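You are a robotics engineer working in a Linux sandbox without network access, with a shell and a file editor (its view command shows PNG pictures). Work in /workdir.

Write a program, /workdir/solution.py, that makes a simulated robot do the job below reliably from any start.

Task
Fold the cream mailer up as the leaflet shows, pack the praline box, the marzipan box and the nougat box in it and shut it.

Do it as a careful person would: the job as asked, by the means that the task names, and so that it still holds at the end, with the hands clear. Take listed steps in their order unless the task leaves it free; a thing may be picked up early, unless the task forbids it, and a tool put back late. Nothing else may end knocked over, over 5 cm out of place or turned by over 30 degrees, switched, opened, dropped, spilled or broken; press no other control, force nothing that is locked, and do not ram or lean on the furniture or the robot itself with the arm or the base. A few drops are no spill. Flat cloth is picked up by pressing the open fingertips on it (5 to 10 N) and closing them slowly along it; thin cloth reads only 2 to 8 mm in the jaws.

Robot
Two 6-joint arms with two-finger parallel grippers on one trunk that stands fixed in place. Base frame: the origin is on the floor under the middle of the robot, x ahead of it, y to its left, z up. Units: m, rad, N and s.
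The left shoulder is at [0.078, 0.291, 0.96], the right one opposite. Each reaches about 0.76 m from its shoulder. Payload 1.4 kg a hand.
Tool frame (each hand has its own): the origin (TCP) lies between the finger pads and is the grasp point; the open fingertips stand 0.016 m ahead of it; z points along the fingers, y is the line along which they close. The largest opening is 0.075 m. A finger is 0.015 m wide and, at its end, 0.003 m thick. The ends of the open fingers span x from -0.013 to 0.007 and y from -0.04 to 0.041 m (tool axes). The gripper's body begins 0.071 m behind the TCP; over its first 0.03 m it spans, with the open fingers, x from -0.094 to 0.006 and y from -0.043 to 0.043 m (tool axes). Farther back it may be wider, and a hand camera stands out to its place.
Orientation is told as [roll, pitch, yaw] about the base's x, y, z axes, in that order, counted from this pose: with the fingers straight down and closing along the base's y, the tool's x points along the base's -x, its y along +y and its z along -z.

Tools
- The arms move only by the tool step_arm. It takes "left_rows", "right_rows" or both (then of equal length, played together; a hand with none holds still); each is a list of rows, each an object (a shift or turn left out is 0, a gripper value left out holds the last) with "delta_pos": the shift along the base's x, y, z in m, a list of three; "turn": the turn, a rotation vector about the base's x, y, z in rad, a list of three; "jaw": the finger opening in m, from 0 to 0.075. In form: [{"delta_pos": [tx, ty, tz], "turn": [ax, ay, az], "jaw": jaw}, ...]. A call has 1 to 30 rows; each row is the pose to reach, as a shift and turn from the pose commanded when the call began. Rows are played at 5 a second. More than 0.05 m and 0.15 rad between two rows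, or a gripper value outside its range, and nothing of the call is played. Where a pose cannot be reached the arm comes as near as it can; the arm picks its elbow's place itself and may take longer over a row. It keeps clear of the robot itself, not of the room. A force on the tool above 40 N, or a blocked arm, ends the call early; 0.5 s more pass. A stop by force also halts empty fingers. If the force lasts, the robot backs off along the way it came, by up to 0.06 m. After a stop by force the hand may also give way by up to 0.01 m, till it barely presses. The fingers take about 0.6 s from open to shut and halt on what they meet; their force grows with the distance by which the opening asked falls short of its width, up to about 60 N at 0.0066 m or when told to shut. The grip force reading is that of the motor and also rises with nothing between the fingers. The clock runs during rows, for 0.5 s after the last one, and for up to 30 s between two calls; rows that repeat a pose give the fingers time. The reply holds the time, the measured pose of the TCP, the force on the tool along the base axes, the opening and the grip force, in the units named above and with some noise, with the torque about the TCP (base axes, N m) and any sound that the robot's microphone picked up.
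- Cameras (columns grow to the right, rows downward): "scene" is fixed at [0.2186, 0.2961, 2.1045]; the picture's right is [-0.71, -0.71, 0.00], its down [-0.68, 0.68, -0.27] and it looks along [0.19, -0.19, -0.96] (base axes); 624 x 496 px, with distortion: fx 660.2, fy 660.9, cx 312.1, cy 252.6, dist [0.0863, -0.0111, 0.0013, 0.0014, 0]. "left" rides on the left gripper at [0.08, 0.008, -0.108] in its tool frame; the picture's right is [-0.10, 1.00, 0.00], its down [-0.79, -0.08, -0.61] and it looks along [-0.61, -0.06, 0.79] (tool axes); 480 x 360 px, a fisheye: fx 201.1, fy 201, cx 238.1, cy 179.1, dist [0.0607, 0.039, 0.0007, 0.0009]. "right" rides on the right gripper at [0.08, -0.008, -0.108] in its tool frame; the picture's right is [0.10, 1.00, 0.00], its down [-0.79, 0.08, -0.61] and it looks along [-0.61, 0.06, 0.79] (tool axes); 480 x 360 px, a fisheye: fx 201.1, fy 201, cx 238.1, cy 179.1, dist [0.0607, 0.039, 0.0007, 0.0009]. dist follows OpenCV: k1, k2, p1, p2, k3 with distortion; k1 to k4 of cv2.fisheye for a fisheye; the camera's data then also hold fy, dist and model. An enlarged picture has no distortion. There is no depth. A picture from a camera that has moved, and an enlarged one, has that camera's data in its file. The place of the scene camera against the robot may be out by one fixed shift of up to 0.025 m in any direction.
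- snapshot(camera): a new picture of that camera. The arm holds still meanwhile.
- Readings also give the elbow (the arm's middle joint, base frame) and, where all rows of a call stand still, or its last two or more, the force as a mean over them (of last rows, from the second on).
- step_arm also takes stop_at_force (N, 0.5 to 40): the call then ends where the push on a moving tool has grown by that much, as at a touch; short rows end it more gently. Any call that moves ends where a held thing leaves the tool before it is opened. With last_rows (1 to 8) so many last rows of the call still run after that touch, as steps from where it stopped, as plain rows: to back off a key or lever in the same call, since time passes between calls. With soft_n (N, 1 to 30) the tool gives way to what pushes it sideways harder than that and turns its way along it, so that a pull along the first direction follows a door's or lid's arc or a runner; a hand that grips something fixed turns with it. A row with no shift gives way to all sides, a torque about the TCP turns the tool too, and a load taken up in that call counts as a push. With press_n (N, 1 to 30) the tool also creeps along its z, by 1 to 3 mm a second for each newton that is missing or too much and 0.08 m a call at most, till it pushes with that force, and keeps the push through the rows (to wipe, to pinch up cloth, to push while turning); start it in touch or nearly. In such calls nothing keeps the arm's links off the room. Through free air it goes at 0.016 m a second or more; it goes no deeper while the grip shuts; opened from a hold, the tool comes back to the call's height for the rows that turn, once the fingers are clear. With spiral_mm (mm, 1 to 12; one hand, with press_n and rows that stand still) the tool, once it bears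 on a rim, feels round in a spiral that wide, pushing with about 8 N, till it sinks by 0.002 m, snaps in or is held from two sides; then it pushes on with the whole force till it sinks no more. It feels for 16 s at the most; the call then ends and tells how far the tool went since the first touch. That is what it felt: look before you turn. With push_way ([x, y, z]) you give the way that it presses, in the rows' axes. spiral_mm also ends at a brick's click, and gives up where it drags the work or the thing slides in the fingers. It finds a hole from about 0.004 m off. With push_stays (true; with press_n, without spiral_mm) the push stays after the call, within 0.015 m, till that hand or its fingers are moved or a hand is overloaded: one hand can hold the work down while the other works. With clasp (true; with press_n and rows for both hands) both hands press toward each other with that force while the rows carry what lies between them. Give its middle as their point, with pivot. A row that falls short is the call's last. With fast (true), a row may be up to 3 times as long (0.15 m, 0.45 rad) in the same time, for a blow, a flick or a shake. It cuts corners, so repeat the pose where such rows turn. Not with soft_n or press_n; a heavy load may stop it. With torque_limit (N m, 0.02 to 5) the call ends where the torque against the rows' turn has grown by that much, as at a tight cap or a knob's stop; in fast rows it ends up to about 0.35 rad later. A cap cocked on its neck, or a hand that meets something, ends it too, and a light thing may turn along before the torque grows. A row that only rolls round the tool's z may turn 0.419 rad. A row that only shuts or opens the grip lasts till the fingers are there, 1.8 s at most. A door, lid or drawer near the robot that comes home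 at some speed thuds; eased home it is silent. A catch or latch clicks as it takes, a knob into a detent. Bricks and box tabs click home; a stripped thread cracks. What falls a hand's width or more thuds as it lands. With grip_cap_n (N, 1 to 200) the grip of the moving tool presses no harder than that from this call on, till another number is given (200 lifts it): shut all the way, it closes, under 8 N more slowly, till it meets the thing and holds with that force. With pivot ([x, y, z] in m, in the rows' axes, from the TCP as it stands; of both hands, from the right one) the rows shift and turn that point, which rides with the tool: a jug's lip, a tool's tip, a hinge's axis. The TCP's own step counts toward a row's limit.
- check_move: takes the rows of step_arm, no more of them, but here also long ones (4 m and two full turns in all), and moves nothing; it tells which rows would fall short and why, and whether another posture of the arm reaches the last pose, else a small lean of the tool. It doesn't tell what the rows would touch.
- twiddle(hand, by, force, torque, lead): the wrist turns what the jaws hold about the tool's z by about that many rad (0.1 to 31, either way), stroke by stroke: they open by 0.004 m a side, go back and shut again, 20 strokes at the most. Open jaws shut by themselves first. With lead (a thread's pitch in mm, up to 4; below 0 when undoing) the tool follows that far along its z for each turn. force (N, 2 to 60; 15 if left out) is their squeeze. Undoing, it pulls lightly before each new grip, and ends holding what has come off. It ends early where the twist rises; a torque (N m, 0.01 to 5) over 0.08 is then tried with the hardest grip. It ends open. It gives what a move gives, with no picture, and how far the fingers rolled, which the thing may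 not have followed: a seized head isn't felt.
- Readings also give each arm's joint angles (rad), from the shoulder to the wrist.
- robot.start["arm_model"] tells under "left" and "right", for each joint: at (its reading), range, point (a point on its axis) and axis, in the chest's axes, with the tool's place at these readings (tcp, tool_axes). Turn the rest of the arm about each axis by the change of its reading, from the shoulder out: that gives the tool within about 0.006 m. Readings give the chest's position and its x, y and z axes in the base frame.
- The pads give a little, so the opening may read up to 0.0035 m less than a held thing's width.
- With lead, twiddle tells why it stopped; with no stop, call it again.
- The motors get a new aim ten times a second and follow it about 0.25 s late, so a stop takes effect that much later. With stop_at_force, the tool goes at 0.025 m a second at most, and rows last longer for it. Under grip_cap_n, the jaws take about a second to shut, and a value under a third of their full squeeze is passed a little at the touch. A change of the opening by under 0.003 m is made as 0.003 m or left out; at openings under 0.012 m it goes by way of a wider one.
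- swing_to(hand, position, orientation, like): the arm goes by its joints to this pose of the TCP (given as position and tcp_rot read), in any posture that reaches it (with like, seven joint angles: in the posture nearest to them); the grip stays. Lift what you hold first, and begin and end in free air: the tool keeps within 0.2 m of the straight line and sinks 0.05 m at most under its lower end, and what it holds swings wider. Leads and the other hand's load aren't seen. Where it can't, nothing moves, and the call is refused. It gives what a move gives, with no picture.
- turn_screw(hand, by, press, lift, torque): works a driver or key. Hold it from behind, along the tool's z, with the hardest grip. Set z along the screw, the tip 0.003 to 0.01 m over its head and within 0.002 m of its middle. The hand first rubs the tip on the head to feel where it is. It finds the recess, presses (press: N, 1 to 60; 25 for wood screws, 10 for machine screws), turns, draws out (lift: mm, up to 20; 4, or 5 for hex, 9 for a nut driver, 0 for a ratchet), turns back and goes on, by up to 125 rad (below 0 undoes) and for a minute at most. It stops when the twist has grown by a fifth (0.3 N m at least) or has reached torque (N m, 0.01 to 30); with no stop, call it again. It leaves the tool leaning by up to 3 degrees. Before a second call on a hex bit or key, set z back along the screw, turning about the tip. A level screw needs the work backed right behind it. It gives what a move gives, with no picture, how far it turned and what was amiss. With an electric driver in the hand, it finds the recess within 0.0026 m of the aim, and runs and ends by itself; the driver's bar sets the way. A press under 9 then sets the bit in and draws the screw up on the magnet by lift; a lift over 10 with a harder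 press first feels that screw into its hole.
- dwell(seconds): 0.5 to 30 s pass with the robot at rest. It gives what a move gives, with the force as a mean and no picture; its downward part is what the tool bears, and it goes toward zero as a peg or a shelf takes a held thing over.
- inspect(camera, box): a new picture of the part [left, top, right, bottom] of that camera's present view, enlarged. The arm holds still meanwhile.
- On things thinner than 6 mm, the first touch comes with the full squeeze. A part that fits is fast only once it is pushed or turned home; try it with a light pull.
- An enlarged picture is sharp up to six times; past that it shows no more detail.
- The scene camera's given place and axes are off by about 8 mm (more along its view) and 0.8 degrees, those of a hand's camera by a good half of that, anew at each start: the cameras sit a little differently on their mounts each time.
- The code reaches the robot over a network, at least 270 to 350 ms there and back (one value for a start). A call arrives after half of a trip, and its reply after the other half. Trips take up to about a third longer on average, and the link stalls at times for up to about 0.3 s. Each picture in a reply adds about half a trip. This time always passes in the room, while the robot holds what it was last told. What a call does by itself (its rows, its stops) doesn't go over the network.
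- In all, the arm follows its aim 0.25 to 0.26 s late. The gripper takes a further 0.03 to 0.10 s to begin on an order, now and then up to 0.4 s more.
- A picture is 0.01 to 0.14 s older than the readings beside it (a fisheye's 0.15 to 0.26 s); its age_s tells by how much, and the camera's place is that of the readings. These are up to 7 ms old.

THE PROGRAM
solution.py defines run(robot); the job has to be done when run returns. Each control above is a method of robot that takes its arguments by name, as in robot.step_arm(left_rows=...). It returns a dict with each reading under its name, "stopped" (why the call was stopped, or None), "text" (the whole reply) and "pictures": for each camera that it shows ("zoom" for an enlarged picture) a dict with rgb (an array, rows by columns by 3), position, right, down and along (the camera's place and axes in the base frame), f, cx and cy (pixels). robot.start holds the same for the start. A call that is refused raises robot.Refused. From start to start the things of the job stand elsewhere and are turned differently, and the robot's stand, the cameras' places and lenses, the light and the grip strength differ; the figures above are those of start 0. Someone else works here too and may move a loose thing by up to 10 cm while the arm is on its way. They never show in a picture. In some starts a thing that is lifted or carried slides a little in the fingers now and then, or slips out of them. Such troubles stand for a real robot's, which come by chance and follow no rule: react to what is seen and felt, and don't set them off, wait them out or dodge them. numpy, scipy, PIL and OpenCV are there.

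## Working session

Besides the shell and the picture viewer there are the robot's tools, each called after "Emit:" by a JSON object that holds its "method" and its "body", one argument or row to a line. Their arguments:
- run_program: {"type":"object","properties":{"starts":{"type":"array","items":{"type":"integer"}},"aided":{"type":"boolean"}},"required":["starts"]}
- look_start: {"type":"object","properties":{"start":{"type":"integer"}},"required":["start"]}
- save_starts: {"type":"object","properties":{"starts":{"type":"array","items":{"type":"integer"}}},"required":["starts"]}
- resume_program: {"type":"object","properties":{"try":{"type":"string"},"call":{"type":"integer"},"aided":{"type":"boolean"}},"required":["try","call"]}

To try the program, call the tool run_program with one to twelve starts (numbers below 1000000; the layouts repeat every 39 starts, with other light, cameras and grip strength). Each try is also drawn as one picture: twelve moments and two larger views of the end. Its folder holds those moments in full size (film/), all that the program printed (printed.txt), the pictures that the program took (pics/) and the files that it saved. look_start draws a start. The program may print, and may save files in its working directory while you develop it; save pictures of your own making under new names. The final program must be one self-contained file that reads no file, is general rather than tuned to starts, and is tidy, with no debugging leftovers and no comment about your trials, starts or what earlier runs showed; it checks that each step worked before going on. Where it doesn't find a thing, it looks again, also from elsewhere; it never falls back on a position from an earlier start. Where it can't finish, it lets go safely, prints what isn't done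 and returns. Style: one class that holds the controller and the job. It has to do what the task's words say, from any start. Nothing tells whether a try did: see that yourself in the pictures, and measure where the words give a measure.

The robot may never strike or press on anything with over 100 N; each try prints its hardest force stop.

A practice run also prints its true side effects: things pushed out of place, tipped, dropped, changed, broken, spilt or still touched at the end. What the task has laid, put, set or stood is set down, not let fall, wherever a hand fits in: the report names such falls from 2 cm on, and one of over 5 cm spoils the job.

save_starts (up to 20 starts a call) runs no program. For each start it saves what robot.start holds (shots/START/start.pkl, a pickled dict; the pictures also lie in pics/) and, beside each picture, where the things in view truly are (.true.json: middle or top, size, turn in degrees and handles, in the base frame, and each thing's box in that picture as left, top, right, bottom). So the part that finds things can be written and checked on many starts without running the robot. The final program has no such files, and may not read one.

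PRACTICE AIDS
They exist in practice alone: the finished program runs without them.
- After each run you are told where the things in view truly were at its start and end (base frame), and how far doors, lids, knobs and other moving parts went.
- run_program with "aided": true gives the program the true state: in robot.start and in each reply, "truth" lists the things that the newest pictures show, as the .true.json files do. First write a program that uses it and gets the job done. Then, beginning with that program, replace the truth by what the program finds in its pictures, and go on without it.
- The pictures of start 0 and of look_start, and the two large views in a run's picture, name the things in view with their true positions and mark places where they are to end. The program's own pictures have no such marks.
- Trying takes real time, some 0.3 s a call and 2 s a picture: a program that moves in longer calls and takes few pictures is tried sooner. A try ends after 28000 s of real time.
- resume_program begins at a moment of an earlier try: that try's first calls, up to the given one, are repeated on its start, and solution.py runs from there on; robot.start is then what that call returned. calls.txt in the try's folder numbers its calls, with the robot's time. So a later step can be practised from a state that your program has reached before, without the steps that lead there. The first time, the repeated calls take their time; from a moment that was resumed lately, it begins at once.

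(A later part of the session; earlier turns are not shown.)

```bash
cd /workdir; sed -n '1,75p;108,140p;256,280p;355,560p' dev/job.py
```

```text
"""Fold the mailer as its leaflet shows, pack the three treat boxes and shut it."""
import re
from collections import Counter
from contextlib import suppress
from functools import cache
from itertools import product, takewhile

import cv2
import numpy as np
from scipy.spatial import cKDTree
from scipy.spatial.transform import Rotation, Slerp

HANDS = ("left", "right")
TABLE = 0.72
UP = np.array([0.0, 0.0, 1.0])
TIP = np.array([0.0, 0.0, 0.016])
DOWNWARD = np.diag([-1.0, 1.0, -1.0])
JOINTS = [0, 1, 3, 4, 5, 6]
STIFFNESS = np.array([80.0, 80.0, 80.0, 12.0, 10.0, 10.0])
FRICTION_LAG = np.array([4.0, 13.0, 8.0, 10.0, 9.0, 7.0]) * 1e-3
UNSEEN_GIVE = np.array([0.0, 0.0, 0.0, 0.01, 0.01, 0.01])
STRAIGHT_ELBOW = 0.25
HALF_CARD = 0.0015
OTHER = {"left": "right", "right": "left"}
SIGN = {"left": -1, "right": 1}
SIDE = (" outer", " top", " inner")
EARS = (" front ear", " back ear")
OPEN = 0.03
FLOOR_SPOTS = sorted(product((0, -30, 30, -60, 60), (0, -22, 22, -34, -42)), key=lambda spot: np.hypot(*spot))
HOLD_WAYS = sorted(product((0, -30, 30, -60, 60, -90, 90, -120, 120), (0, 12, -12, 23, -23, 33, -33), (0, -10, -20, -30, 10)),
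                   key=lambda way: np.hypot(*way[1:]))
# Rolling a side up: its three creases' angles, the finger's distance down the inner wall, the hand's lean.
SIDE_ROLL = ((14, 3, 3, 47, 55), (40, 8, 8, 46, 50), (65, 8, 8, 44, 44), (90, 12, 8, 42, 35), (90, 44, 13, 42, 24),
             (90, 74, 14, 42, 12), (90, 86, 30, 42, 6), (90, 90, 50, 43, 2), (90, 88, 72, 45, 0))
RESTING = (-1.25, 1.8)
ELASTIC = 11.0
KEPT = 0.6
SLIP = 0.45
YIELD = 18.0
TUCK_YIELD = 30.0
EAR_PEAK = 156.0
WING_UP = 92.0
TIPPED = 12.0
PAST_UPRIGHT = 98.0
LIFTED = 56.0
TOP_SPOTS = [(81, -8), (78, 16), (83, -22), (80, 24), (77, -14)]
DRAG_GRIP = 10.0
SWAY = 99.0
# Leading the back wall over: its angle, and those of the lid, the wing and the ears that the table bends.
BACK_COURSE = ((35, 0, 25, 0), (70, 0, 5, 0), (100, 0, 0, 0), (134, -34, -8, 0), (162, -62, -15, -75))
# The lid's flaps: the least angle at which each goes into the box, and how far it is swung over.
FLAPS = {"tuck": (52, 124), "left wing": (83, 165), "right wing": (83, 165)}
PUSH_SPOTS = {"front ear": (126, -87), "back ear": (126, 87), "back": (75, 90), "wing": (123, 170), "tuck": (-25, 266)}
MOST_TRIES = 6
ROOMY = 12.0
HOOK = 32.0
TUCKED = 115.0
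SETTLE = 28
CAUGHT = 66.0
TREATS = {"praline box": (0.020, 0.037, 0.0095), "marzipan box": (0.020, 0.038, 0.0085), "nougat box": (0.019, 0.036, 0.0085)}
SLOT = {"praline box": -46, "marzipan box": 46, "nougat box": 0}
# The least by which each treat's box is greener or redder than the card.
TINTS = {"praline box": -0.24, "marzipan box": -0.24, "nougat box": 0.05}
GENTLE = 10.0
BOARD = 0.01
# Ways to look at something: distance, lean back, lean outward, turn about the fingers.
PARKS = [(0.26, 12, 38), (0.28, 0, 32), (0.28, 26, 44)]
SURVEY_WAYS = [(0.24, 0, 10, 0), (0.17, 8, 8, 0), (0.13, 15, 20, 70), (0.13, 25, -10, -35), (0.14, 15, 45, 0)]
LOOKOUTS = [(0.25, 0.52, 0), (0.32, 0.2, 0), (0.4, 0.1, 14)]
VIAS = [(0, 0.1, 0.24), (-0.06, 0.2, 0.2), (-0.08, 0.1, 0.3)]
SEARCH_SPOTS = [(0.47, -0.22), (0.36, -0.24), (0.58, -0.2), (0.45, -0.05), (0.47, -0.36), (0.42, 0.12)]

g=lambda v:','.join(f'{x:.0f}' for x in v)


def cosd(angle):
    return np.cos(np.radians(angle))


def make_panels():
    """The blank in mm, u to the right and v toward the lid: parent, hinge point, hinge axis, outline."""
    def whole(half):
        return half + [(-u, v) for u, v in half[::-1]]

    notch = [(11 * cosd(a), -117.8 + 11 * sind(a)) for a in (0, 30, 60)]
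    tuck = [(73.5, 221.2), (73.5, 258.4), (71.8, 266.6), (67, 273.9), (59.6, 278.8), (51.3, 280.4)]
    ear = [(85, 57.8), (133.1, 57.8), (137.2, 62), (137.2, 100), (111.7, 114.3), (85, 115.6)]
    outer = [(88.3, 54.3), (95, 56), (153, 56), (153, -56), (95, -56), (88.3, -54.3)]
    top = [(151.3, 52), (158.1, 52), (158.1, -52), (151.3, -52)]
    inner = [(158.1, 51.6), (221.7, 48.6), (221.7, -48.6), (158.1, -51.6)]
    wing = [(77, 120.6), (85.7, 121.8), (95, 125.2), (105.2, 131.6), (115.6, 141.5), (125, 153),
            (132.9, 165.3), (132.9, 197.3), (77, 217.3)]
    panels = {
        "floor": (None, (0, 0), (1, 0), whole([(88.3, -54), (88.3, 54)])),
        "front": ("floor", (0, -54), (-1, 0), whole([(86.7, -54), (86.7, -117.8)] + notch)),
        "back": ("floor", (0, 54), (1, 0), whole([(86.7, 54), (86.7, 118)])),
        "lid": ("back", (0, 117.4), (1, 0), whole([(78.7, 117.4), (78.7, 222.8)])),
        "tuck": ("lid", (0, 221.2), (1, 0), whole(tuck)),
    }
    for s, side in ((1, "right"), (-1, "left")):
        for name, parent, hinge, outline, flip in (
                ("front ear", "front", 85, ear, -1), ("back ear", "back", 85, ear, 1),
                ("outer", "floor", 88.3, outer, 1), ("top", side + " outer", 151.3, top, 1),
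                ("inner", side + " top", 158.1, inner, 1), ("wing", "lid", 77, wing, 1)):
            panels[side + " " + name] = (parent, (s * hinge, 0), (0, -s), [(s * u, flip * v) for u, v in outline])
    return panels




class MailerJob:
    def __init__(self, robot):
        self.robot = robot
        self.reading = robot.start
        self.state = np.zeros(FOLD.stop)
        self.cov = np.diag(np.r_[ARM_SPREAD, ARM_SPREAD, 1.0, 1.0, 1.0, np.full(len(NAMES), 1e-4)] ** 2)
        self.chain, self.mount, self.lens = {}, {}, {}
        self.sent, self.last, self.jaw, self.trim = {}, {}, {}, {}
        self.blocks = {"platform": PLATFORM}
        self.rests = dict.fromkeys(NAMES, 0.0)
        self.held, self.carried = {}, None
        self.table_edge = 0.31
        self.wood = {}
        self.latched, self.packed, self.clicks = set(), set(), 0
        self.tries, self.stumbles, self.stood, self.daring = Counter(), 0, 0.0, 0.0
        self.seen = np.zeros(len(NAMES))
        self.lag = {hand: np.array([FRICTION_LAG, FRICTION_LAG]) for hand in HANDS}
        for hand in HANDS:
            self.learn_arm(hand)
            self.resync(hand)

    # ---- the arms ----

        with suppress(self.robot.Refused):
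            self.reading = self.robot.swing_to(hand=hand, position=reading[hand + "_position"], orientation=reading[hand + "_tcp_rot"],
                                               like=reading[hand + "_joint angles"])
        self.sent[hand], self.jaw[hand] = pose, -1.0

    def plan(self, hand, aims, pace):
        """Rows of joint readings that lead through the aims: straight lines, or by the joints for a swing."""
        rows = [self.last[hand]]
        for aim in aims:
            old = rows[-1]
            place, axes = self.true_pose(hand, old["q"])
            at, load, jaw = aim.get("at", TIP), aim.get("load", np.zeros(6)), aim.get("jaw", old["jaw"])
            start = place + axes @ at
            end, twist = aim.get("point", start), turn_of(aim.get("axes", axes) @ axes.T)
            step = aim.get("pace", pace) / 1000
            count = max(np.linalg.norm(end - start) / step, np.linalg.norm(twist) / min(0.11, 0.03 + 4 * step),
                        np.linalg.norm((load - old["load"])[:3]) / 3, aim.get("rows", 1))
            if aim.get("swing"):
                goal = self.reach(hand, end - aim["axes"] @ at, aim["axes"], self.chain[hand]["rest"])
                count = max(count, np.abs(goal - old["q"]) @ (14, 14, 10, 5, 5, 3) / 1.5, np.abs(goal - old["q"]).max() * 10)
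            count = int(np.ceil(count - 1e-6))
            parts = np.arange(1, count + 1) / count
            if aim is aims[-1] and np.linalg.norm(end - start) / count > 0.007:
                parts = np.r_[parts[:-1], 1 - 0.4 / count, 1 - 0.12 / count, 1]
            for part in parts:
                if aim.get("swing"):
                    q = old["q"] + part * (goal - old["q"])
                else:
                    rot = turn(twist * part) @ axes
                    q = self.reach(hand, start + (end - start) * part - rot @ at, rot, rows[-1]["q"])
                rows.append(dict(q=q, at=at, load=old["load"] + (load - old["load"]) * part, folds=aim.get("folds", {}),
                                 jaw=old["jaw"] + (jaw - old["jaw"]) * part if aim.get("ease") else jaw,
                                 way=np.clip(rows[-1]["way"] + (q - rows[-1]["q"]) / 0.0015, -1, 1)))
        return rows

    def reach(self, hand, place, axes, guess):
        """The readings for this pose, or for one that falls a few millimetres short of it."""
        q, possible = self.joints_for(hand, place, axes, guess)
        if not possible:
            q = np.clip(q, *(self.chain[hand]["limits"] + (0.02, -0.02)).T)
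            nearest, rot = self.true_pose(hand, q)
            if np.linalg.norm(np.r_[nearest - place, 0.1 * turn_of(rot @ axes.T)]) > 0.01:
                raise Setback(f"the {hand} hand cannot reach {np.round(place, 3)}")
        return q

    def leverage(self, hand, row):
        """How the row's tool point shifts and turns with each joint."""
        place, axes, points, hinges = self.forward(hand, row["q"])
        return np.c_[np.cross(hinges, place + axes @ row["at"] - points), hinges]

    def give(self, hand, row):
        """How far beyond the row's readings the soft joints have to be sent to push with its load."""
        give = self.leverage(hand, row) @ row["load"] / STIFFNESS
        return give / max(1, np.abs(give).max() / 0.15)

    def command(self, hand, row):
        """The pose to ask for so that the joints come to the row's readings and push with its load."""
        q = row["q"] + self.give(hand, row) + row["way"] * np.where(row["way"] > 0, *self.lag[hand]) + self.trim[hand]
        limits = self.chain[hand]["limits"]
        return self.forward(hand, np.clip(q, limits[:, 0] + 0.01, limits[:, 1] - 0.01))[:2]

    def force(self, hand):
        """The force that the tool exerts, from how far the joints stay behind their command."""
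        row, q = self.last[hand], self.read_joints(hand)
        behind = self.inverse(hand, *self.sent[hand], q)[0] - q - row["way"] * np.where(row["way"] > 0, *self.lag[hand])
        weight = 1 / FRICTION_LAG
        return np.linalg.lstsq(self.leverage(hand, dict(row, q=q))[:, :3] * (weight / STIFFNESS)[:, None], behind * weight)[0]

    def move(self, ways, pace=30, trimmed=False, cap=200):
        """Play each hand's aims; pace is the longest step of a row in mm, cap the hardest grip in N."""
        plans = {hand: self.plan(hand, aims, pace) for hand, aims in ways.items()}
        length = max(map(len, plans.values()))
        for hand, rows in plans.items():
            rows += rows[-1:] * (length + 1 - len(rows))
            self.trim[hand] = self.trim[hand] * trimmed
        orders = [{hand: (*self.command(hand, rows[i]), rows[i]) for hand, rows in plans.items()} for i in range(1, length + 1)]
        self.stumbles = 0
        while orders:
            orders = self.play(orders, cap)

    def travel(self, ways):
        """Move through free air, and learn from where the joints come to rest how much they stick."""
        before = {hand: self.last[hand]["q"] for hand in ways}
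        self.move(ways)
        for hand in ways:
            row = self.last[hand]
            short = (row["q"] - self.read_joints(hand)) * row["way"]
            for j in np.flatnonzero(((row["q"] - before[hand]) * row["way"] > 0.04) & (np.abs(row["way"]) == 1)):
                shares = (0.4, 0.2) if row["way"][j] > 0 else (0.2, 0.4)
                self.lag[hand][:, j] = np.clip(self.lag[hand][:, j] + np.multiply(shares, np.clip(short[j], -0.01, 0.01)), 0, 0.03)

    def correct(self, hand, firm=None):
        """Trim the commands by what the joints fall short, except along a firm contact. Gives the miss in mm."""
        row = self.last[hand]
        short, lever = row["q"] - self.read_joints(hand), self.leverage(hand, row)[:, :3]
        if firm is not None:
            torque = lever @ firm
            short -= torque / STIFFNESS * (torque @ short) / (torque @ (torque / STIFFNESS))
        self.trim[hand] = np.clip(self.trim[hand] + short, -3 / STIFFNESS - 0.01, 3 / STIFFNESS + 0.01)
        return np.linalg.norm(short @ lever) * 1000

    def steer(self, hand, aims, chunk=3, pace=8, within=2.0, tries=3, trimmed=False, cap=200):
        """Lead one hand through the aims in short stretches, correcting it by its readings."""
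        for first in range(0, len(aims), chunk):
            stretch = aims[first:first + chunk]
            partner = {OTHER[hand]: [aim["partner"] for aim in stretch]} if "partner" in stretch[0] else {}
            self.move({hand: stretch} | partner, pace, trimmed or first > 0, cap)
            miss = self.correct(hand, stretch[-1].get("firm"))
        for _ in range(tries):
            if miss < within:
                break
            self.move({hand: [dict(aims[-1], swing=False, rows=1)]}, pace, True, cap)
            miss = self.correct(hand, aims[-1].get("firm"))

    def cut_up(self, orders):
        """Steps through the ordered poses that are short enough for a row, each with the number of orders done by then."""
        poses = self.sent
        for done, order in enumerate(orders):
            gaps = {hand: (place - poses[hand][0], turn_of(axes @ poses[hand][1].T)) for hand, (place, axes, _) in order.items()}
            parts = 1 + int(max(max(np.linalg.norm(shift) / 0.046, np.linalg.norm(twist) / 0.14) for shift, twist in gaps.values()))
            for part in np.arange(1, parts + 1) / parts:
                yield done + int(part), {hand: (poses[hand][0] + part * shift, turn(part * twist) @ poses[hand][1], order[hand][2])
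                                         for hand, (shift, twist) in gaps.items()}
            poses = order

    def play(self, orders, cap):
        """Make one call of the orders, and give those that are left."""
        steps, calls = list(self.cut_up(orders[:30]))[:30], {}
        for hand in orders[0]:
            (origin, basis), calls[hand + "_rows"] = self.sent[hand], []
            for place, axes, row in (step[hand] for _, step in steps):
                order = dict(delta_pos=(place - origin).tolist(), turn=turn_of(axes @ basis.T).tolist())
                if abs(row["jaw"] - self.jaw[hand]) >= 0.003:
                    order["jaw"] = self.jaw[hand] = float(row["jaw"])
                calls[hand + "_rows"].append(order)
                self.sent[hand], self.last[hand] = (place, axes), dict(row, folds={})
                self.set_folds(row.get("folds", {}))
        try:
            self.reading = self.robot.step_arm(**calls, grip_cap_n=GENTLE if self.carried else cap)
        except self.robot.Refused as refusal:
            self.reading = dict(self.reading, text="", stopped=str(refusal))
        self.clicks += self.reading["text"].count("click")
        stop = self.reading["stopped"]
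        halted = [hand for hand in HANDS if stop or f"{hand} hand out of reach" in self.reading["text"]]
        if not halted:
            return orders[steps[-1][0]:]
        idle, row = {hand: (*self.sent[hand], self.last[hand]) for hand in HANDS}, self.harmless(stop or "")
        for hand in halted:
            self.anchor(hand)
        self.stumbles += 1
        if row and self.stumbles < 4:
            print('   stumble', stop[:70])
            return [idle | order for order in orders[min(max(1, steps[min(row, len(steps)) - 1][0]), len(orders) - 1):]]
        for hand in halted:
            self.resync(hand)
        raise Setback(stop or f"the {halted[0]} hand fell short")

    def harmless(self, stop):
        """The row at which a call stopped, if only card slid out of idle fingers or a hand met what it was to press on."""
        row, hand, why = (re.findall(r"row (\d+) \((\w+) hand\): the (held|arm)", stop) or [(0, "left", "")])[0]
        if why == "held":
            return int(row) * (hand not in self.held and not self.carried)
        return int(row) * (self.last[hand]["load"][2] < -5)

    # ---- the mailer's own frame: mm, u to its right, v toward its lid, heights above the table ----

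    def fold(self, name):
        return float(np.degrees(self.state[FOLD][NAMES.index(name)]))

    def set_folds(self, folds):
        for name, angle in folds.items():
            self.state[FOLD][NAMES.index(name)] = np.radians(angle)

    def basis(self):
        return turn(UP * self.state[PLACE][2])

    def world(self, point):
        return np.r_[self.state[PLACE][:2], TABLE] + self.basis() @ point / 1000

    def local(self, point):
        return (point - np.r_[self.state[PLACE][:2], TABLE]) @ self.basis() * 1000

    @staticmethod
    def attitude(heading=0.0, lean_u=0.0, lean_v=0.0):
        """Fingers down with the camera in front, turned by the heading, then the wrist leant toward u and v."""
        down = np.array([[0.0, -1.0, 0.0], [-1.0, 0.0, 0.0], [0.0, 0.0, -1.0]])
        return turn(np.radians([-lean_v, lean_u, 0])) @ turn(UP * np.radians(heading)) @ down

    def aim(self, point, axes=None, jaw=None, force=(0, 0, 0), torque=(0, 0, 0), at=(0, 0, 16), **more):
        """A waypoint: the tool's point `at` is to be at this point and exert this force and torque."""
        basis = self.basis()
        more.update(point=self.world(point), at=np.array(at) / 1000, load=np.r_[basis @ force, basis @ torque])
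        if axes is not None:
            more["axes"] = basis @ axes
        if "firm" in more:
            more["firm"] = basis @ more["firm"]
        if jaw is not None:
            more["jaw"] = jaw / 1000
        return more

    # ---- seeing ----

    def frames(self, state=None):
        """Rotation and shift that carry each panel from the flat drawing to where it is."""
        state = self.state if state is None else state
        (x, y, yaw), (rots, shifts) = state[PLACE], linked(AXES, HINGES, state[FOLD] * (np.arange(len(NAMES)) > 0), PARENTS)
```

```bash
cd /workdir; sed -n '560,600p;700,765p;786,1120p' dev/job.py
```

```text
        (x, y, yaw), (rots, shifts) = state[PLACE], linked(AXES, HINGES, state[FOLD] * (np.arange(len(NAMES)) > 0), PARENTS)
        basis = turn(UP * yaw)
        return basis @ rots, shifts @ basis.T + (x, y, TABLE + HALF_CARD)

    def make_view(self, camera, picture):
        view = dict(picture, hand=camera if camera in HANDS else None, place=np.array(picture["position"]),
                    axes=turn(turn_of(np.c_[picture["right"], picture["down"], picture["along"]])))
        view["smooth"] = cv2.GaussianBlur(picture["rgb"].astype(np.float32), (0, 0), 0.7)
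        if view["hand"]:
            axes = view["axes"] @ self.mount[camera][1].T
            view["q"] = self.inverse(camera, view["place"] - axes @ self.mount[camera][0], axes, self.last[camera]["q"])[0]
            view["jaw"] = self.reading[camera + "_width"]
            view["place"], view["axes"] = self.camera_pose(view, self.state)
        view["free"] = self.unhidden(view)
        return view

    def unhidden(self, view):
        """The pixels that neither the lens's rim nor an arm takes up."""
        free = np.zeros(view["rgb"].shape[:2], np.uint8)
        cv2.circle(free, (int(view["cx"]), int(view["cy"])), int(1.2 * view["f"]), 1, -1)
        for hand in HANDS:
            points = self.body(hand, view["q"] if hand == view["hand"] else self.read_joints(hand), self.reading[hand + "_width"])
            glove, ahead = points[:len(HAND)], unit(points - view["place"]) @ view["axes"][:, 2] > 0
            parts = [HAND_SIDE[:, 1] > 0, HAND_SIDE[:, 1] < 0, (HAND_SIDE[:, 1] == 0) & (HAND[:, 0] < 0.01)]
            parts = [glove[part & ahead[:len(HAND)]] for part in parts]
            if hand != view["hand"]:
                parts += [glove[(HAND[:, 0] > 0.01) & ahead[:len(HAND)]], points[len(HAND):][ahead[len(HAND):]]]
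            for part in parts:
                if len(part) > 2:
                    cv2.fillConvexPoly(free, cv2.convexHull(np.int32(project(view, part))), 0)
        return cv2.erode(free, np.ones((7, 7)), borderValue=0)

    def snap(self, camera):
        return self.make_view(camera, self.robot.snapshot(camera=camera)["pictures"][camera])

    def camera_pose(self, view, state):
        hand = view["hand"]
        place, axes = self.true_pose(hand, view["q"], state)
        twisted = axes @ turn(state[ARM[hand]][12:15])
        return place + axes @ TIP + twisted @ (self.lens[hand][0] - TIP), twisted @ self.lens[hand][1]


    @staticmethod
    def edge_maps(view, spread):
        """By the direction out of the card and by pixel, how much speaks for an edge within so many pixels."""
        shade, maps = np.log(cv2.GaussianBlur(view["smooth"][..., 2], (0, 0), 0.6) + 15), []
        across, down = (cv2.Sobel(shade, cv2.CV_32F, dx, 1 - dx) / 4 for dx in (1, 0))
        for angle in range(0, 360, 20):
            drop, slant = -across * cosd(angle) - down * sind(angle), np.abs(across * sind(angle) - down * cosd(angle))
            edge = np.float32(np.clip((np.maximum(drop, -0.5 * drop) - 0.8 * slant - 0.03) / 0.22, 0, 1) * view["free"])
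            edge = cv2.GaussianBlur(cv2.dilate(edge, cv2.getStructuringElement(cv2.MORPH_ELLIPSE, (2 * spread + 1,) * 2)), (0, 0), spread / 2)
            maps.append((edge - 0.6 * cv2.blur(edge, (41, 41)) - 0.1) * view["free"])
        return np.array(maps)

    def support(self, views, state, moves=np.zeros((1, 2))):
        """How much the pictures speak for each panel in this state, with the mailer shifted by each of these moves."""
        total = 0
        for view in views:
            pick, points, _, normal = self.edges_in_sight(view, state, 2)
            ways = np.round(np.arctan2(normal[:, 1], normal[:, 0]) * 9 / np.pi).astype(int) % 18
            pixels = project(view, points + np.c_[moves, 0 * moves[:, 0]][:, None])
            total += self.pixel_values(view["maps"], pixels, ways) @ np.eye(len(NAMES))[EDGE_PANEL[pick]]
        return total

    def search(self, views):
        """Find the place and the loose creases' angles roughly, within what is allowed for them."""
        spread, mean, state = np.sqrt(np.diag(self.cov)), self.state, self.state.copy()

        def around(k, step):
            return mean[k] + step * np.arange(-int(3 * spread[k] / step), int(3 * spread[k] / step) + 1)

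        for size, step, angle in ((3, 0.005, 0.06), (2, 0.003, 0.035)):
            for view in views:
                view["maps"] = self.edge_maps(view, size)
            spots, best = np.array(list(product(around(PLACE.start, step), around(PLACE.start + 1, step)))), -np.inf
            yaws = around(PLACE.stop - 1, angle)
            if size == 2:
                spots, yaws = spots[np.abs(spots - state[PLACE][:2]).max(1) < 0.012], yaws[np.abs(yaws - state[PLACE][2]) < 0.12]
            trial = state.copy()
            for trial[PLACE.stop - 1] in yaws:
                doubt = (((np.c_[spots, np.full(len(spots), trial[PLACE][2])] - mean[PLACE]) / spread[PLACE]) ** 2).sum(1)
                scores = self.support(views, trial, spots - trial[PLACE][:2]).sum(1) - doubt
                if scores.max() > best:
                    best, state[PLACE] = scores.max(), (*spots[scores.argmax()], trial[PLACE][2])
            for k in FOLD.start + np.flatnonzero(spread[FOLD] > 0.03):
                angles, scores = np.clip(around(k, angle), RESTING[0], max(RESTING[1], mean[k])), []
                for state[k] in angles:
                    scores.append(self.support(views, state).sum() - 0.7 * ((state[k] - mean[k]) / spread[k]) ** 2)
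                state[k] = angles[np.argmax(scores)]
        return state

    def sweep(self, views):
        """Try all angles for the free creases whose panels are hardly seen where they should be."""
        angles, free = np.arange(*RESTING, 0.085), self.free()
        near = ["front", "lid", "tuck"] + [view["hand"] + part for view in views for part in EARS + (" outer", " wing")]
        for k in [NAMES.index(name) for name in near if free[NAMES.index(name)]]:
            now, state, scores = self.support(views, self.state)[0], self.state.copy(), []
            if now[k] < 5 and now[CARRIES[k]].sum() < 12 or NAMES[k] in ("front", "lid"):
                for state[FOLD.start + k] in angles:
                    scores.append(self.support(views, state).sum())
                if max(scores) > now.sum() + 12: print('   sweep',NAMES[k],round(now[k],1),round(now[CARRIES[k]].sum(),1),round(now.sum()),round(self.fold(NAMES[k])),'->',round(np.degrees(angles[np.argmax(scores)])),round(max(scores)-now.sum(),1))
                if max(scores) > now.sum() + 12:
                    self.state[FOLD.start + k] = angles[np.argmax(scores)]
                    self.loosen(0, 0, 5 * CARRIES[k] * free)
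                    self.track(views)

    def edge_system(self, view, state, match):
    def loosen(self, shift, yaw, folds=np.zeros(len(NAMES))):
        """Allow for what may have moved since the last picture, in mm and degrees."""
        self.cov += np.diag(np.r_[np.zeros(PLACE.start), shift / 1000, shift / 1000, np.radians(np.r_[yaw, folds])] ** 2)

    def track(self, views, reaches=(4, 3, 2, 2), start=None):
        """Refine the whole estimate on these pictures; gives the share of the expected edges that fit."""
        mean, cov = self.state.copy(), self.cov.copy()
        for view in views:
            block = np.arange(len(mean))[ARM[view["hand"]]]
            mean[block[15:]] = cov[block[15:]] = cov[:, block[15:]] = 0
            cov[block, block] += (ARM_SPREAD * np.where(np.arange(21) < 15, 0.02, 1)) ** 2
        state, prior = (mean if start is None else start).copy(), np.linalg.inv(cov)
        for reach in reaches:
            for view in views:
                view["place"], view["axes"] = self.camera_pose(view, state)
                view["twists"] = self.camera_twists(view, state)
            matches, scale = [self.match_edges(view, state, reach) for view in views], max(reach / 4, 0.6)
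            for _ in range(3):
                info, pull, misses = prior.copy(), prior @ (state - mean), []
                for view, match in zip(views, matches):
                    view["place"], view["axes"] = self.camera_pose(view, state)
                    miss, jac = self.edge_system(view, state, match)
                    weight = 1 / (1 + (miss / scale) ** 2) ** 2 / (2.5 * scale) ** 2
                    info += jac.T * weight @ jac
                    pull += jac.T @ (weight * miss)
                    misses.append(miss)
                state -= np.linalg.solve(info, pull)
        self.state, self.cov = state, np.linalg.inv(info)
        return (np.abs(np.concatenate(misses)) < 1).sum() / max(60, sum(match[3] for match in matches))

    def top_view(self, view, height, pitch):
        """The picture as a map of the level plane at this height, where the map is seen, and its points."""
        xs, ys = np.arange(0.06, 0.86, pitch), np.arange(-0.56, 0.72, pitch)
        points = np.stack(np.broadcast_arrays(xs[None], ys[:, None], height), -1)
        pixels, rays = project(view, points), unit(points - view["place"])
        rows, cols = view["rgb"].shape[:2]
        seen = (rays @ view["axes"][:, 2] > 0.35) & (rays[..., 2] < -0.3) & (self.pixel_values(view["free"], pixels) > 0)
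        seen &= (pixels > 1).all(-1) & (pixels < (cols - 2, rows - 2)).all(-1)
        return sample(view["smooth"], pixels), seen, points

    def tints(self, view):
        """By pixel, against the table's wood and on a log scale: how light it is in red, and its green and blue against its red."""
        def split(colour):
            shade = np.log(colour + 12)
            return shade - shade[..., :1] * (0, 1, 1)

        colour, seen, points = self.top_view(view, TABLE, 0.008)
        wood = split(colour[seen & (points[..., 0] > self.table_edge) & (points[..., 1] > -0.4)])
        if len(wood) > 200:
            warm = np.percentile(wood[:, 2], 15)
            self.wood[view["hand"]] = np.median(wood[wood[:, 2] < warm + 0.3], 0)
        return np.float32(split(view["smooth"]) - self.wood[view["hand"]])

    def off_blank(self, points):
        """Which of these points on the table lie well clear of the flat blank."""
        return look_up(GAPS.min(0), self.local(points) / 1000) > 30

    def find_table_edge(self, views):
        """Where the table begins: ahead of that line the wood's grain runs across, and no joints of the floor show."""
        rough, count = 0, 0
        for view in views:
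            colour, seen, points = self.top_view(view, TABLE, 0.004)
            shade = np.log(colour[..., 0] + 12)
            seen = cv2.erode(np.uint8(seen & self.off_blank(points) & (np.abs(points[..., 1] - 0.3) < 0.26)), np.ones((7, 3)))[2:]
            rough, count = rough + ((np.abs(shade[2:] - shade[:-2]) > 0.08) * seen).sum(0), count + seen.sum(0)
        share, xs = rough / (count + 10.0), points[0, :, 0]
        steps = [np.minimum(share[k - 6:k], 0.3).mean() - share[k:k + 8].mean() if 0.12 < x < 0.4 else 0 for k, x in enumerate(xs)]
        return max(xs[np.argmax(steps)] * (max(steps) > 0.08), PLATFORM[0][0] + PLATFORM[2][0])

    def find_leaflet(self, view):
        """A block round the leaflet, whose foot is the near side of the largest pale patch beyond the blank, or None."""
        _, seen, points = self.top_view(view, TABLE, 0.004)
        tints = sample(self.tints(view), project(view, points))
        pale = seen & (tints[..., 2] > 0.4) & (tints[..., 0] > -0.3) & self.off_blank(points)
        pale &= (points[..., 0] > self.table_edge + 0.3) & (points[..., 1] > -0.2)
        _, labels, stats, _ = cv2.connectedComponentsWithStats(cv2.morphologyEx(np.uint8(pale), cv2.MORPH_OPEN, np.ones((3, 3))))
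        areas = stats[1:, cv2.CC_STAT_AREA]
        if areas.max(initial=0) < 300:
            return None
        patch, feet = points[np.isin(labels, 1 + np.flatnonzero(areas >= areas.max() / 3))], []
        for yaw in np.radians(np.arange(-40, 41)):
            turned = patch @ turn(UP * yaw)
            feet.append((yaw, turned[turned[:, 0] < np.percentile(turned[:, 0], 0.5) + 0.012]))
        yaw, foot = max(feet, key=lambda foot: len(foot[1]))
        low, high = foot.min(0), foot.max(0)
        return turn(UP * yaw) @ (low[0] + 0.1, (low[1] + high[1]) / 2, TABLE), yaw, np.array([0.1, (high[1] - low[1]) / 2 + 0.02, 0.3])

    def treat_evidence(self, view, name):
        """By pixel, how much its colour is that of this treat's box."""
        def above(value, limit, width):
            return np.clip((value - limit) / width + 0.5, 0, 1)

        light, green, blue = np.moveaxis(self.tints(view), -1, 0)
        weight = np.float32(view["free"]) * (blue < 0.3) + 1e-3
        light = light - cv2.blur(light * weight, (91, 91)) / cv2.blur(weight, (91, 91))
        if name == "nougat box":
            return above(green, 0.2, 0.2) * above(green - 0.7 * blue, -0.04, 0.16)
        if name == "marzipan box":
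            return above(-green, 0.08, 0.12) * above(-blue, 0.25, 0.3) * above(light, -0.15, 0.2)
        lettering = cv2.getStructuringElement(cv2.MORPH_ELLIPSE, (13, 13))
        light, green = (cv2.morphologyEx(part, cv2.MORPH_OPEN, lettering) for part in (light, green))
        return above(-green, 0.09, 0.12) * above(-light, 0.08, 0.2)

    def search_treat(self, view, name, height):
        """Best match of a treat box's top at this height with the patches of its colour: score, place and turn."""
        pitch, half = 0.004, TREATS[name]
        _, seen, points = self.top_view(view, height, pitch)
        evidence = np.float32(sample(self.treat_evidence(view, name), project(view, points)))
        evidence = np.where(seen, evidence, np.float32(0.3))
        offsets, best = np.stack(np.meshgrid(*[np.arange(-16, 17) * pitch] * 2), -1), (0.0, points[0, 0], 0.0)
        known = [self.blocks[other][0] for other in (name, *TREATS) if other in self.blocks]
        likely = np.interp(np.linalg.norm(points - known[0], axis=2), (0.15, 0.3), (1, 0.7)) if known else 1
        likely *= (points[..., 0] > self.table_edge) & (points[..., 1] > -0.5) & (unit(points - view["place"])[..., 2] < -0.55)
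        for yaw in np.radians(np.arange(0, 180, 10)):
            spots = offsets @ turn(UP * yaw)[:2, :2]
            beyond = np.abs(spots) - half[:2]
            shapes = [(beyond < 0).all(-1)] + [(beyond[..., k] > 0.009) & (beyond[..., k] < 0.022) & (beyond[..., 1 - k] < 0) & (s * spots[..., k] > 0)
                                               for k in (0, 1) for s in (1, -1)]
            inside, *sides = (cv2.filter2D(evidence, -1, np.float32(shape / shape.sum())) for shape in shapes)
            score = (inside - np.max(sides, 0)) * likely
            row, col = np.unravel_index(score.argmax(), score.shape)
            if score[row, col] > best[0]:
                best = (float(score[row, col]), points[row, col], yaw)
        return best

    def fit_treat(self, views, name, centre, yaw):
        """Refine a treat box's place and turn by its outline; gives them, and how clear the outline is."""
        corners = np.array(list(product((-1, 1), repeat=3))) * TREATS[name]
        maps = [cv2.morphologyEx(np.float32(self.treat_evidence(view, name)), cv2.MORPH_CLOSE, np.ones((3, 3))) for view in views]
        for step, band in ((0.004, 4), (0.002, 2.5), (0.001, 1.5), (0.0005, 1.5)):
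            moves, total, count = np.array(list(product(range(-3, 4), repeat=3))) * (step, step, 20 * step), 0, 0
            for view, evidence in zip(views, maps):
                solid = corners @ turn(UP * yaw).T
                hull = solid[cv2.convexHull(np.float32(project(view, centre + solid)), returnPoints=False)[:, 0]]
                points = np.concatenate([np.linspace(a, b, 2 + int(np.linalg.norm(b - a) / 0.004))[1:-1] for a, b in zip(hull, np.roll(hull, -1, 0))])
                seen = project(view, centre + points)
                along = np.concatenate([np.diff(seen, axis=0), seen[:1] - seen[-1:]])
                normal = unit(along[:, ::-1] * (1, -1))
                normal *= np.sign(((seen - seen.mean(0)) * normal).sum(1))[:, None]
                shown = self.pixel_values(view["free"], seen) > 0
                spun = (points[:, 0] + 1j * points[:, 1]) * np.exp(1j * moves[:, 2:]) + moves[:, :2] @ [[1], [1j]]
                pixels = project(view, centre + np.stack(np.broadcast_arrays(spun.real, spun.imag, points[:, 2]), -1))
                inside, outside = (sum(sample(evidence, pixels + s * part * band * normal) for part in (0.5, 1.2)) / 2 for s in (-1, 1))
                total, count = total + (inside - outside) @ shown, count + max(shown.sum(), 0.4 * len(shown))
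            best = np.argmax(total)
            centre, yaw = centre + np.r_[moves[best, :2], 0], yaw + moves[best, 2]
        return total[best] / count, centre, yaw

    def search_blank(self, view, near=None):
        """Best match of the blank's outline with the pale card on the wood, anywhere or near a place: score and place."""
        pitch, size = 0.005, 65
        colour, seen, points = self.top_view(view, TABLE, pitch)
        pale = np.log((colour[..., 2] + 6) / (colour[..., 0] + 6))
        seen &= colour.max(-1) > 60
        if seen.sum() < 2000:
            return 0.0, np.zeros(3)
        low, high = np.percentile(pale[seen], (20, 85))
        middle = low + max(0.5 * (high - low), 0.3)
        evidence = np.float32(np.clip((pale - middle) / 0.15, -1, 1) * seen)
        evidence = cv2.copyMakeBorder(evidence, size, size, size, size, cv2.BORDER_CONSTANT)
        offsets = np.stack(np.meshgrid(*[np.arange(-size, size + 1) * pitch] * 2), -1)
        best = (0.0, np.zeros(3))
        allowed = True if near is None else np.linalg.norm(points[..., :2] - near[:2], axis=-1) < 0.08
        for yaw in np.radians(np.arange(-180, 180, 4)) if near is None else near[2] + np.radians(np.arange(-16, 17, 2)):
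            card = np.uint8(covered(BLANK, offsets @ turn(UP * yaw)[:2, :2]))
            around = cv2.dilate(card, np.ones((11, 11))) - card
            rim = card - cv2.erode(card, np.ones((11, 11)))
            inside = cv2.matchTemplate(evidence, np.float32((card + 2 * rim) / (card + 2 * rim).sum()), cv2.TM_CCORR)
            outside = cv2.matchTemplate(evidence, np.float32(around / around.sum()), cv2.TM_CCORR)
            score = np.maximum(inside, 0) * np.maximum(-outside, 0) * allowed
            row, col = np.unravel_index(score.argmax(), score.shape)
            if score[row, col] > best[0]:
                best = (float(score[row, col]), np.r_[points[row, col, :2], yaw])
        return best

    # ---- keeping clear ----

    def scene(self, folds, place=None, tip=("front", 0.0)):
        """The panels' frames with these crease angles, at this place, with the floor tipped up about a crease."""
        state = self.state.copy()
        state[PLACE] = state[PLACE] if place is None else place
        for name, angle in folds.items():
            state[FOLD][NAMES.index(name)] = np.radians(angle)
        (rots, shifts), k = self.frames(state), NAMES.index(tip[0])
        hinge, rot = rots[0] @ HINGES[k] + shifts[0], turn(-np.radians(tip[1]) * rots[0] @ AXES[k])
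        return rot @ rots, hinge + (shifts - hinge) @ rot.T

    def body(self, hand, q, jaw):
        """Points on the hand and the forearm, and round the wrist those that only the other arm has to keep off."""
        place, axes = self.true_pose(hand, q)
        joints = self.forward(hand, q)[2]
        centres = np.r_[np.linspace(joints[2], joints[3], 6), joints[4:]]
        return np.r_[place + (HAND + jaw * HAND_SIDE) @ axes.T, (centres[:, None] + 0.042 * BALL).reshape(-1, 3),
                     joints[4] + 0.058 * BALL.repeat(2, 0)]

    def sent_body(self, hand, aim):
        """The arm's points as it is commanded at this aim. That is what the robot keeps the other arm off."""
        row = dict(aim, q=self.joints_at(hand, aim))
        return self.body(hand, row["q"] + self.give(hand, row), aim["jaw"])

    def obstacle(self, hand):
        return cKDTree(self.body(hand, self.last[hand]["q"], self.last[hand]["jaw"]))

    def room(self, points, scene, touch, other, least=-np.inf):
        """The least spare distance in mm, up to a roomy one. touch tells, by panel, how much of the fingers may meet it."""
        (rots, shifts), reach = scene, FROM_TIP[:len(points)]
        spare = min(ROOMY, (points[reach >= touch.get("table", 0), 2].min() - TABLE) * 1000 - 4)
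        if other is not None and spare >= least:
            spare = min(spare, other.query(points[::2], eps=0.1, distance_upper_bound=(22 + ROOMY) / 1000)[0].min() * 1000 - 22)
        if spare < least:
            return spare
        heights = points @ rots[:, :, 2].T - (shifts * rots[:, :, 2]).sum(1)
        near, panel = np.nonzero((np.abs(heights) < (5 + ROOMY) / 1000) & (reach[:, None] >= [touch.get(name, 0) for name in NAMES]))
        local = np.einsum("ni,nij->nj", points[near] - shifts[panel], rots[panel])
        spare = np.hypot(look_up(GAPS, local, panel) / 2, local[:, 2] * 1000).min(initial=spare + 5) - 5
        low, high = points.min(0) - 0.025, points.max(0) + 0.025
        for name, (centre, yaw, half) in self.blocks.items():
            extent = np.abs(frame := turn(UP * yaw)) @ half
            if (centre + extent > low).all() and (centre - extent < high).all():
                beyond = np.abs(frame.T @ (points[reach >= touch.get(name, 0)] - centre).T) - half[:, None]
                spare = min(spare, beyond.max(0).min() * 1000 - (3 if name in TREATS else 8))
        return spare

    def slack(self, hand, q):
        """How far the joints are from their stops, on a scale like that of the room."""
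        limits = self.chain[hand]["limits"]
        stops = np.minimum(q - limits[:, 0], limits[:, 1] - q) - (0.1, 0.1, 0.2, 0.08, 0.15, 0.08)
        return min(70 * stops.min(), self.own_room(hand, q))

    def own_room(self, hand, q):
        """The spare distance in mm between the hand and its own upper arm."""
        if q[2] < 2.1:
            return ROOMY
        place, axes, joints, _ = self.forward(hand, q)
        upper = np.r_[np.linspace(joints[0] - 0.05 * UP, joints[1], 5), np.linspace(joints[1], joints[2], 10)]
        return cKDTree(upper).query(place + HAND[::3] @ axes.T)[0].min() * 1000 - 54

    def rehearse(self, hand, aims, other=None, least=0.0):
        """The spare room at each aim, up to the first that cannot be taken, and the arm's points there."""
        q, spares, bodies, least, before = self.chain[hand]["rest"], [], [], max(least, 0) - self.daring, None
        for aim in aims:
            place = aim["point"] - aim["axes"] @ aim["at"]
            glove = place + (HAND + aim["jaw"] * HAND_SIDE) @ aim["axes"].T
            if aim["axes"][2, 2] > 0.35 or self.room(glove, aim["scene"], aim.get("touch", {}), other, least) < least:
                break
            q, possible = self.joints_for(hand, place, aim["axes"], q)
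            if not possible or self.slack(hand, q) < -self.daring:
                break
            points = self.body(hand, q, aim["jaw"])
            steps = [points]
            if aim["scene"] is before:
                steps += list(np.linspace(bodies[-1], points, 2 + int(np.abs(points - bodies[-1]).max() / 0.011))[1:-1])
            spare, before = min(self.room(step, aim["scene"], aim.get("touch", {}), other) for step in steps), aim["scene"]
            if spare < -self.daring:
                break
            spares.append(min(spare, self.slack(hand, q)))
            bodies.append(points)
        return spares, bodies

    def insist(self, plan, *given):
        """Make a plan that was found possible before, with a little less room to spare if need be."""
        daring = self.daring
        try:
            return plan(*given)
        except Setback:
            self.daring = 4.0
            return plan(*given)
        finally:
            self.daring = daring

    def go_to(self, hand, aim):
        """Bring the hand to the aim through free air, by the shortest way that is clear."""
        def detours(axes):
            return [np.zeros(3), 0.06 * UP, -0.06 * axes[:, 2], 0.13 * UP, 0.08 * UP - 0.09 * axes[:, 2], np.array([0, -0.08 * SIGN[hand], 0.025])]

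        place, axes = self.true_pose(hand, self.last[hand]["q"])
        scene, other, best = self.scene({}), self.obstacle(OTHER[hand]), (np.inf, [dict(aim, swing=True)])
        middle = (place + aim["point"]) / 2
        vias = [None] + [np.array([middle[0] + x, middle[1] - SIGN[hand] * y, TABLE + z]) for x, y, z in VIAS]
        for via, (rise, fall) in product(vias, sorted(product(detours(axes), detours(aim["axes"])), key=np.linalg.norm)):
            if best[0] < 3 or via is not None and np.linalg.norm([rise, fall]) > 0.1:
                continue
            way = [dict(point=place + axes @ TIP + rise)] * bool(rise.any())
            way += [] if via is None else [dict(point=via, axes=self.leant(hand, via), swing=True)]
            way += [dict(aim, point=aim["point"] + fall, swing=True)] + [aim] * bool(fall.any())
            try:
                rows = self.plan(hand, way, 30)
            except Setback:
                continue
            joints, cost = np.concatenate([np.linspace(a["q"], b["q"], 3)[1:] for a, b in zip(rows, rows[1:])]), 0.01 * len(rows)
            for i, q in enumerate(joints):
                wanted = min(1.5 * i, 1.5 * (len(joints) - 1 - i), 9)
                room = self.room(self.body(hand, q, rows[1 + i // 2]["jaw"]), scene, aim.get("touch", {}) if wanted < 9 else {}, other)
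                cost += max(0, wanted - min(room, self.own_room(hand, q)))
                if cost > best[0]:
                    break
            else:
                best = (cost, way)
        if best[0] > 40: print('  tight way', hand, round(best[0], 0))
        if best[0] > 150:
            raise Setback(f"the {hand} hand finds no free way")
        self.travel({hand: best[1]})

    def get_to(self, hand, aim):
        """Go to the aim if there is one; gives whether the hand has come there."""
        try:
            if aim:
                self.go_to(hand, aim)
        except Setback:
            return False
        return bool(aim)

    def vantage(self, hand, target, far, ahead, aside, spin=0):
        """An aim from which the open hand looks at the target from so far off, back and outward by about these angles, or None."""
        across, scene = unit(np.cross(target - self.chain[hand]["points"][0], UP)), self.scene({})
        for lean, squint in sorted(product((0, 8, -8, 16, -16, 24, -24, 32, 40), (0, 12, 24, 34)), key=lambda way: np.hypot(way[0], way[1] / 2)):
            line, axes = (turn(across * np.radians(lean)) @ turn(np.radians([SIGN[hand] * angle, -ahead, 0]))
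                          @ turn(UP * np.radians(SIGN[hand] * spin)) @ DOWNWARD for angle in (aside, max(aside - squint, 0)))
            aim = dict(point=target - far * line[:, 2], axes=axes, at=TIP, jaw=0.075, scene=scene)
            if aim["point"][2] > TABLE + 0.08 and sum(self.rehearse(hand, [aim], self.obstacle(OTHER[hand]))[0]) > 8:
                return aim
        return None

    def park(self, hand, first=0):
        """Stand off to the hand's own side, with the camera on the mailer."""
        rots, shifts = self.scene({})
        middle = ((rots[EDGE_PANEL] @ EDGE_POINT[..., None])[..., 0] + shifts[EDGE_PANEL]).mean(0)
        for way in (PARKS * 2)[first:]:
            if self.get_to(hand, self.vantage(hand, middle, *way)):
                return
        raise Setback(f"the {hand} hand finds no place to look from")

    # ---- keeping track of things ----

    def survey(self):
```

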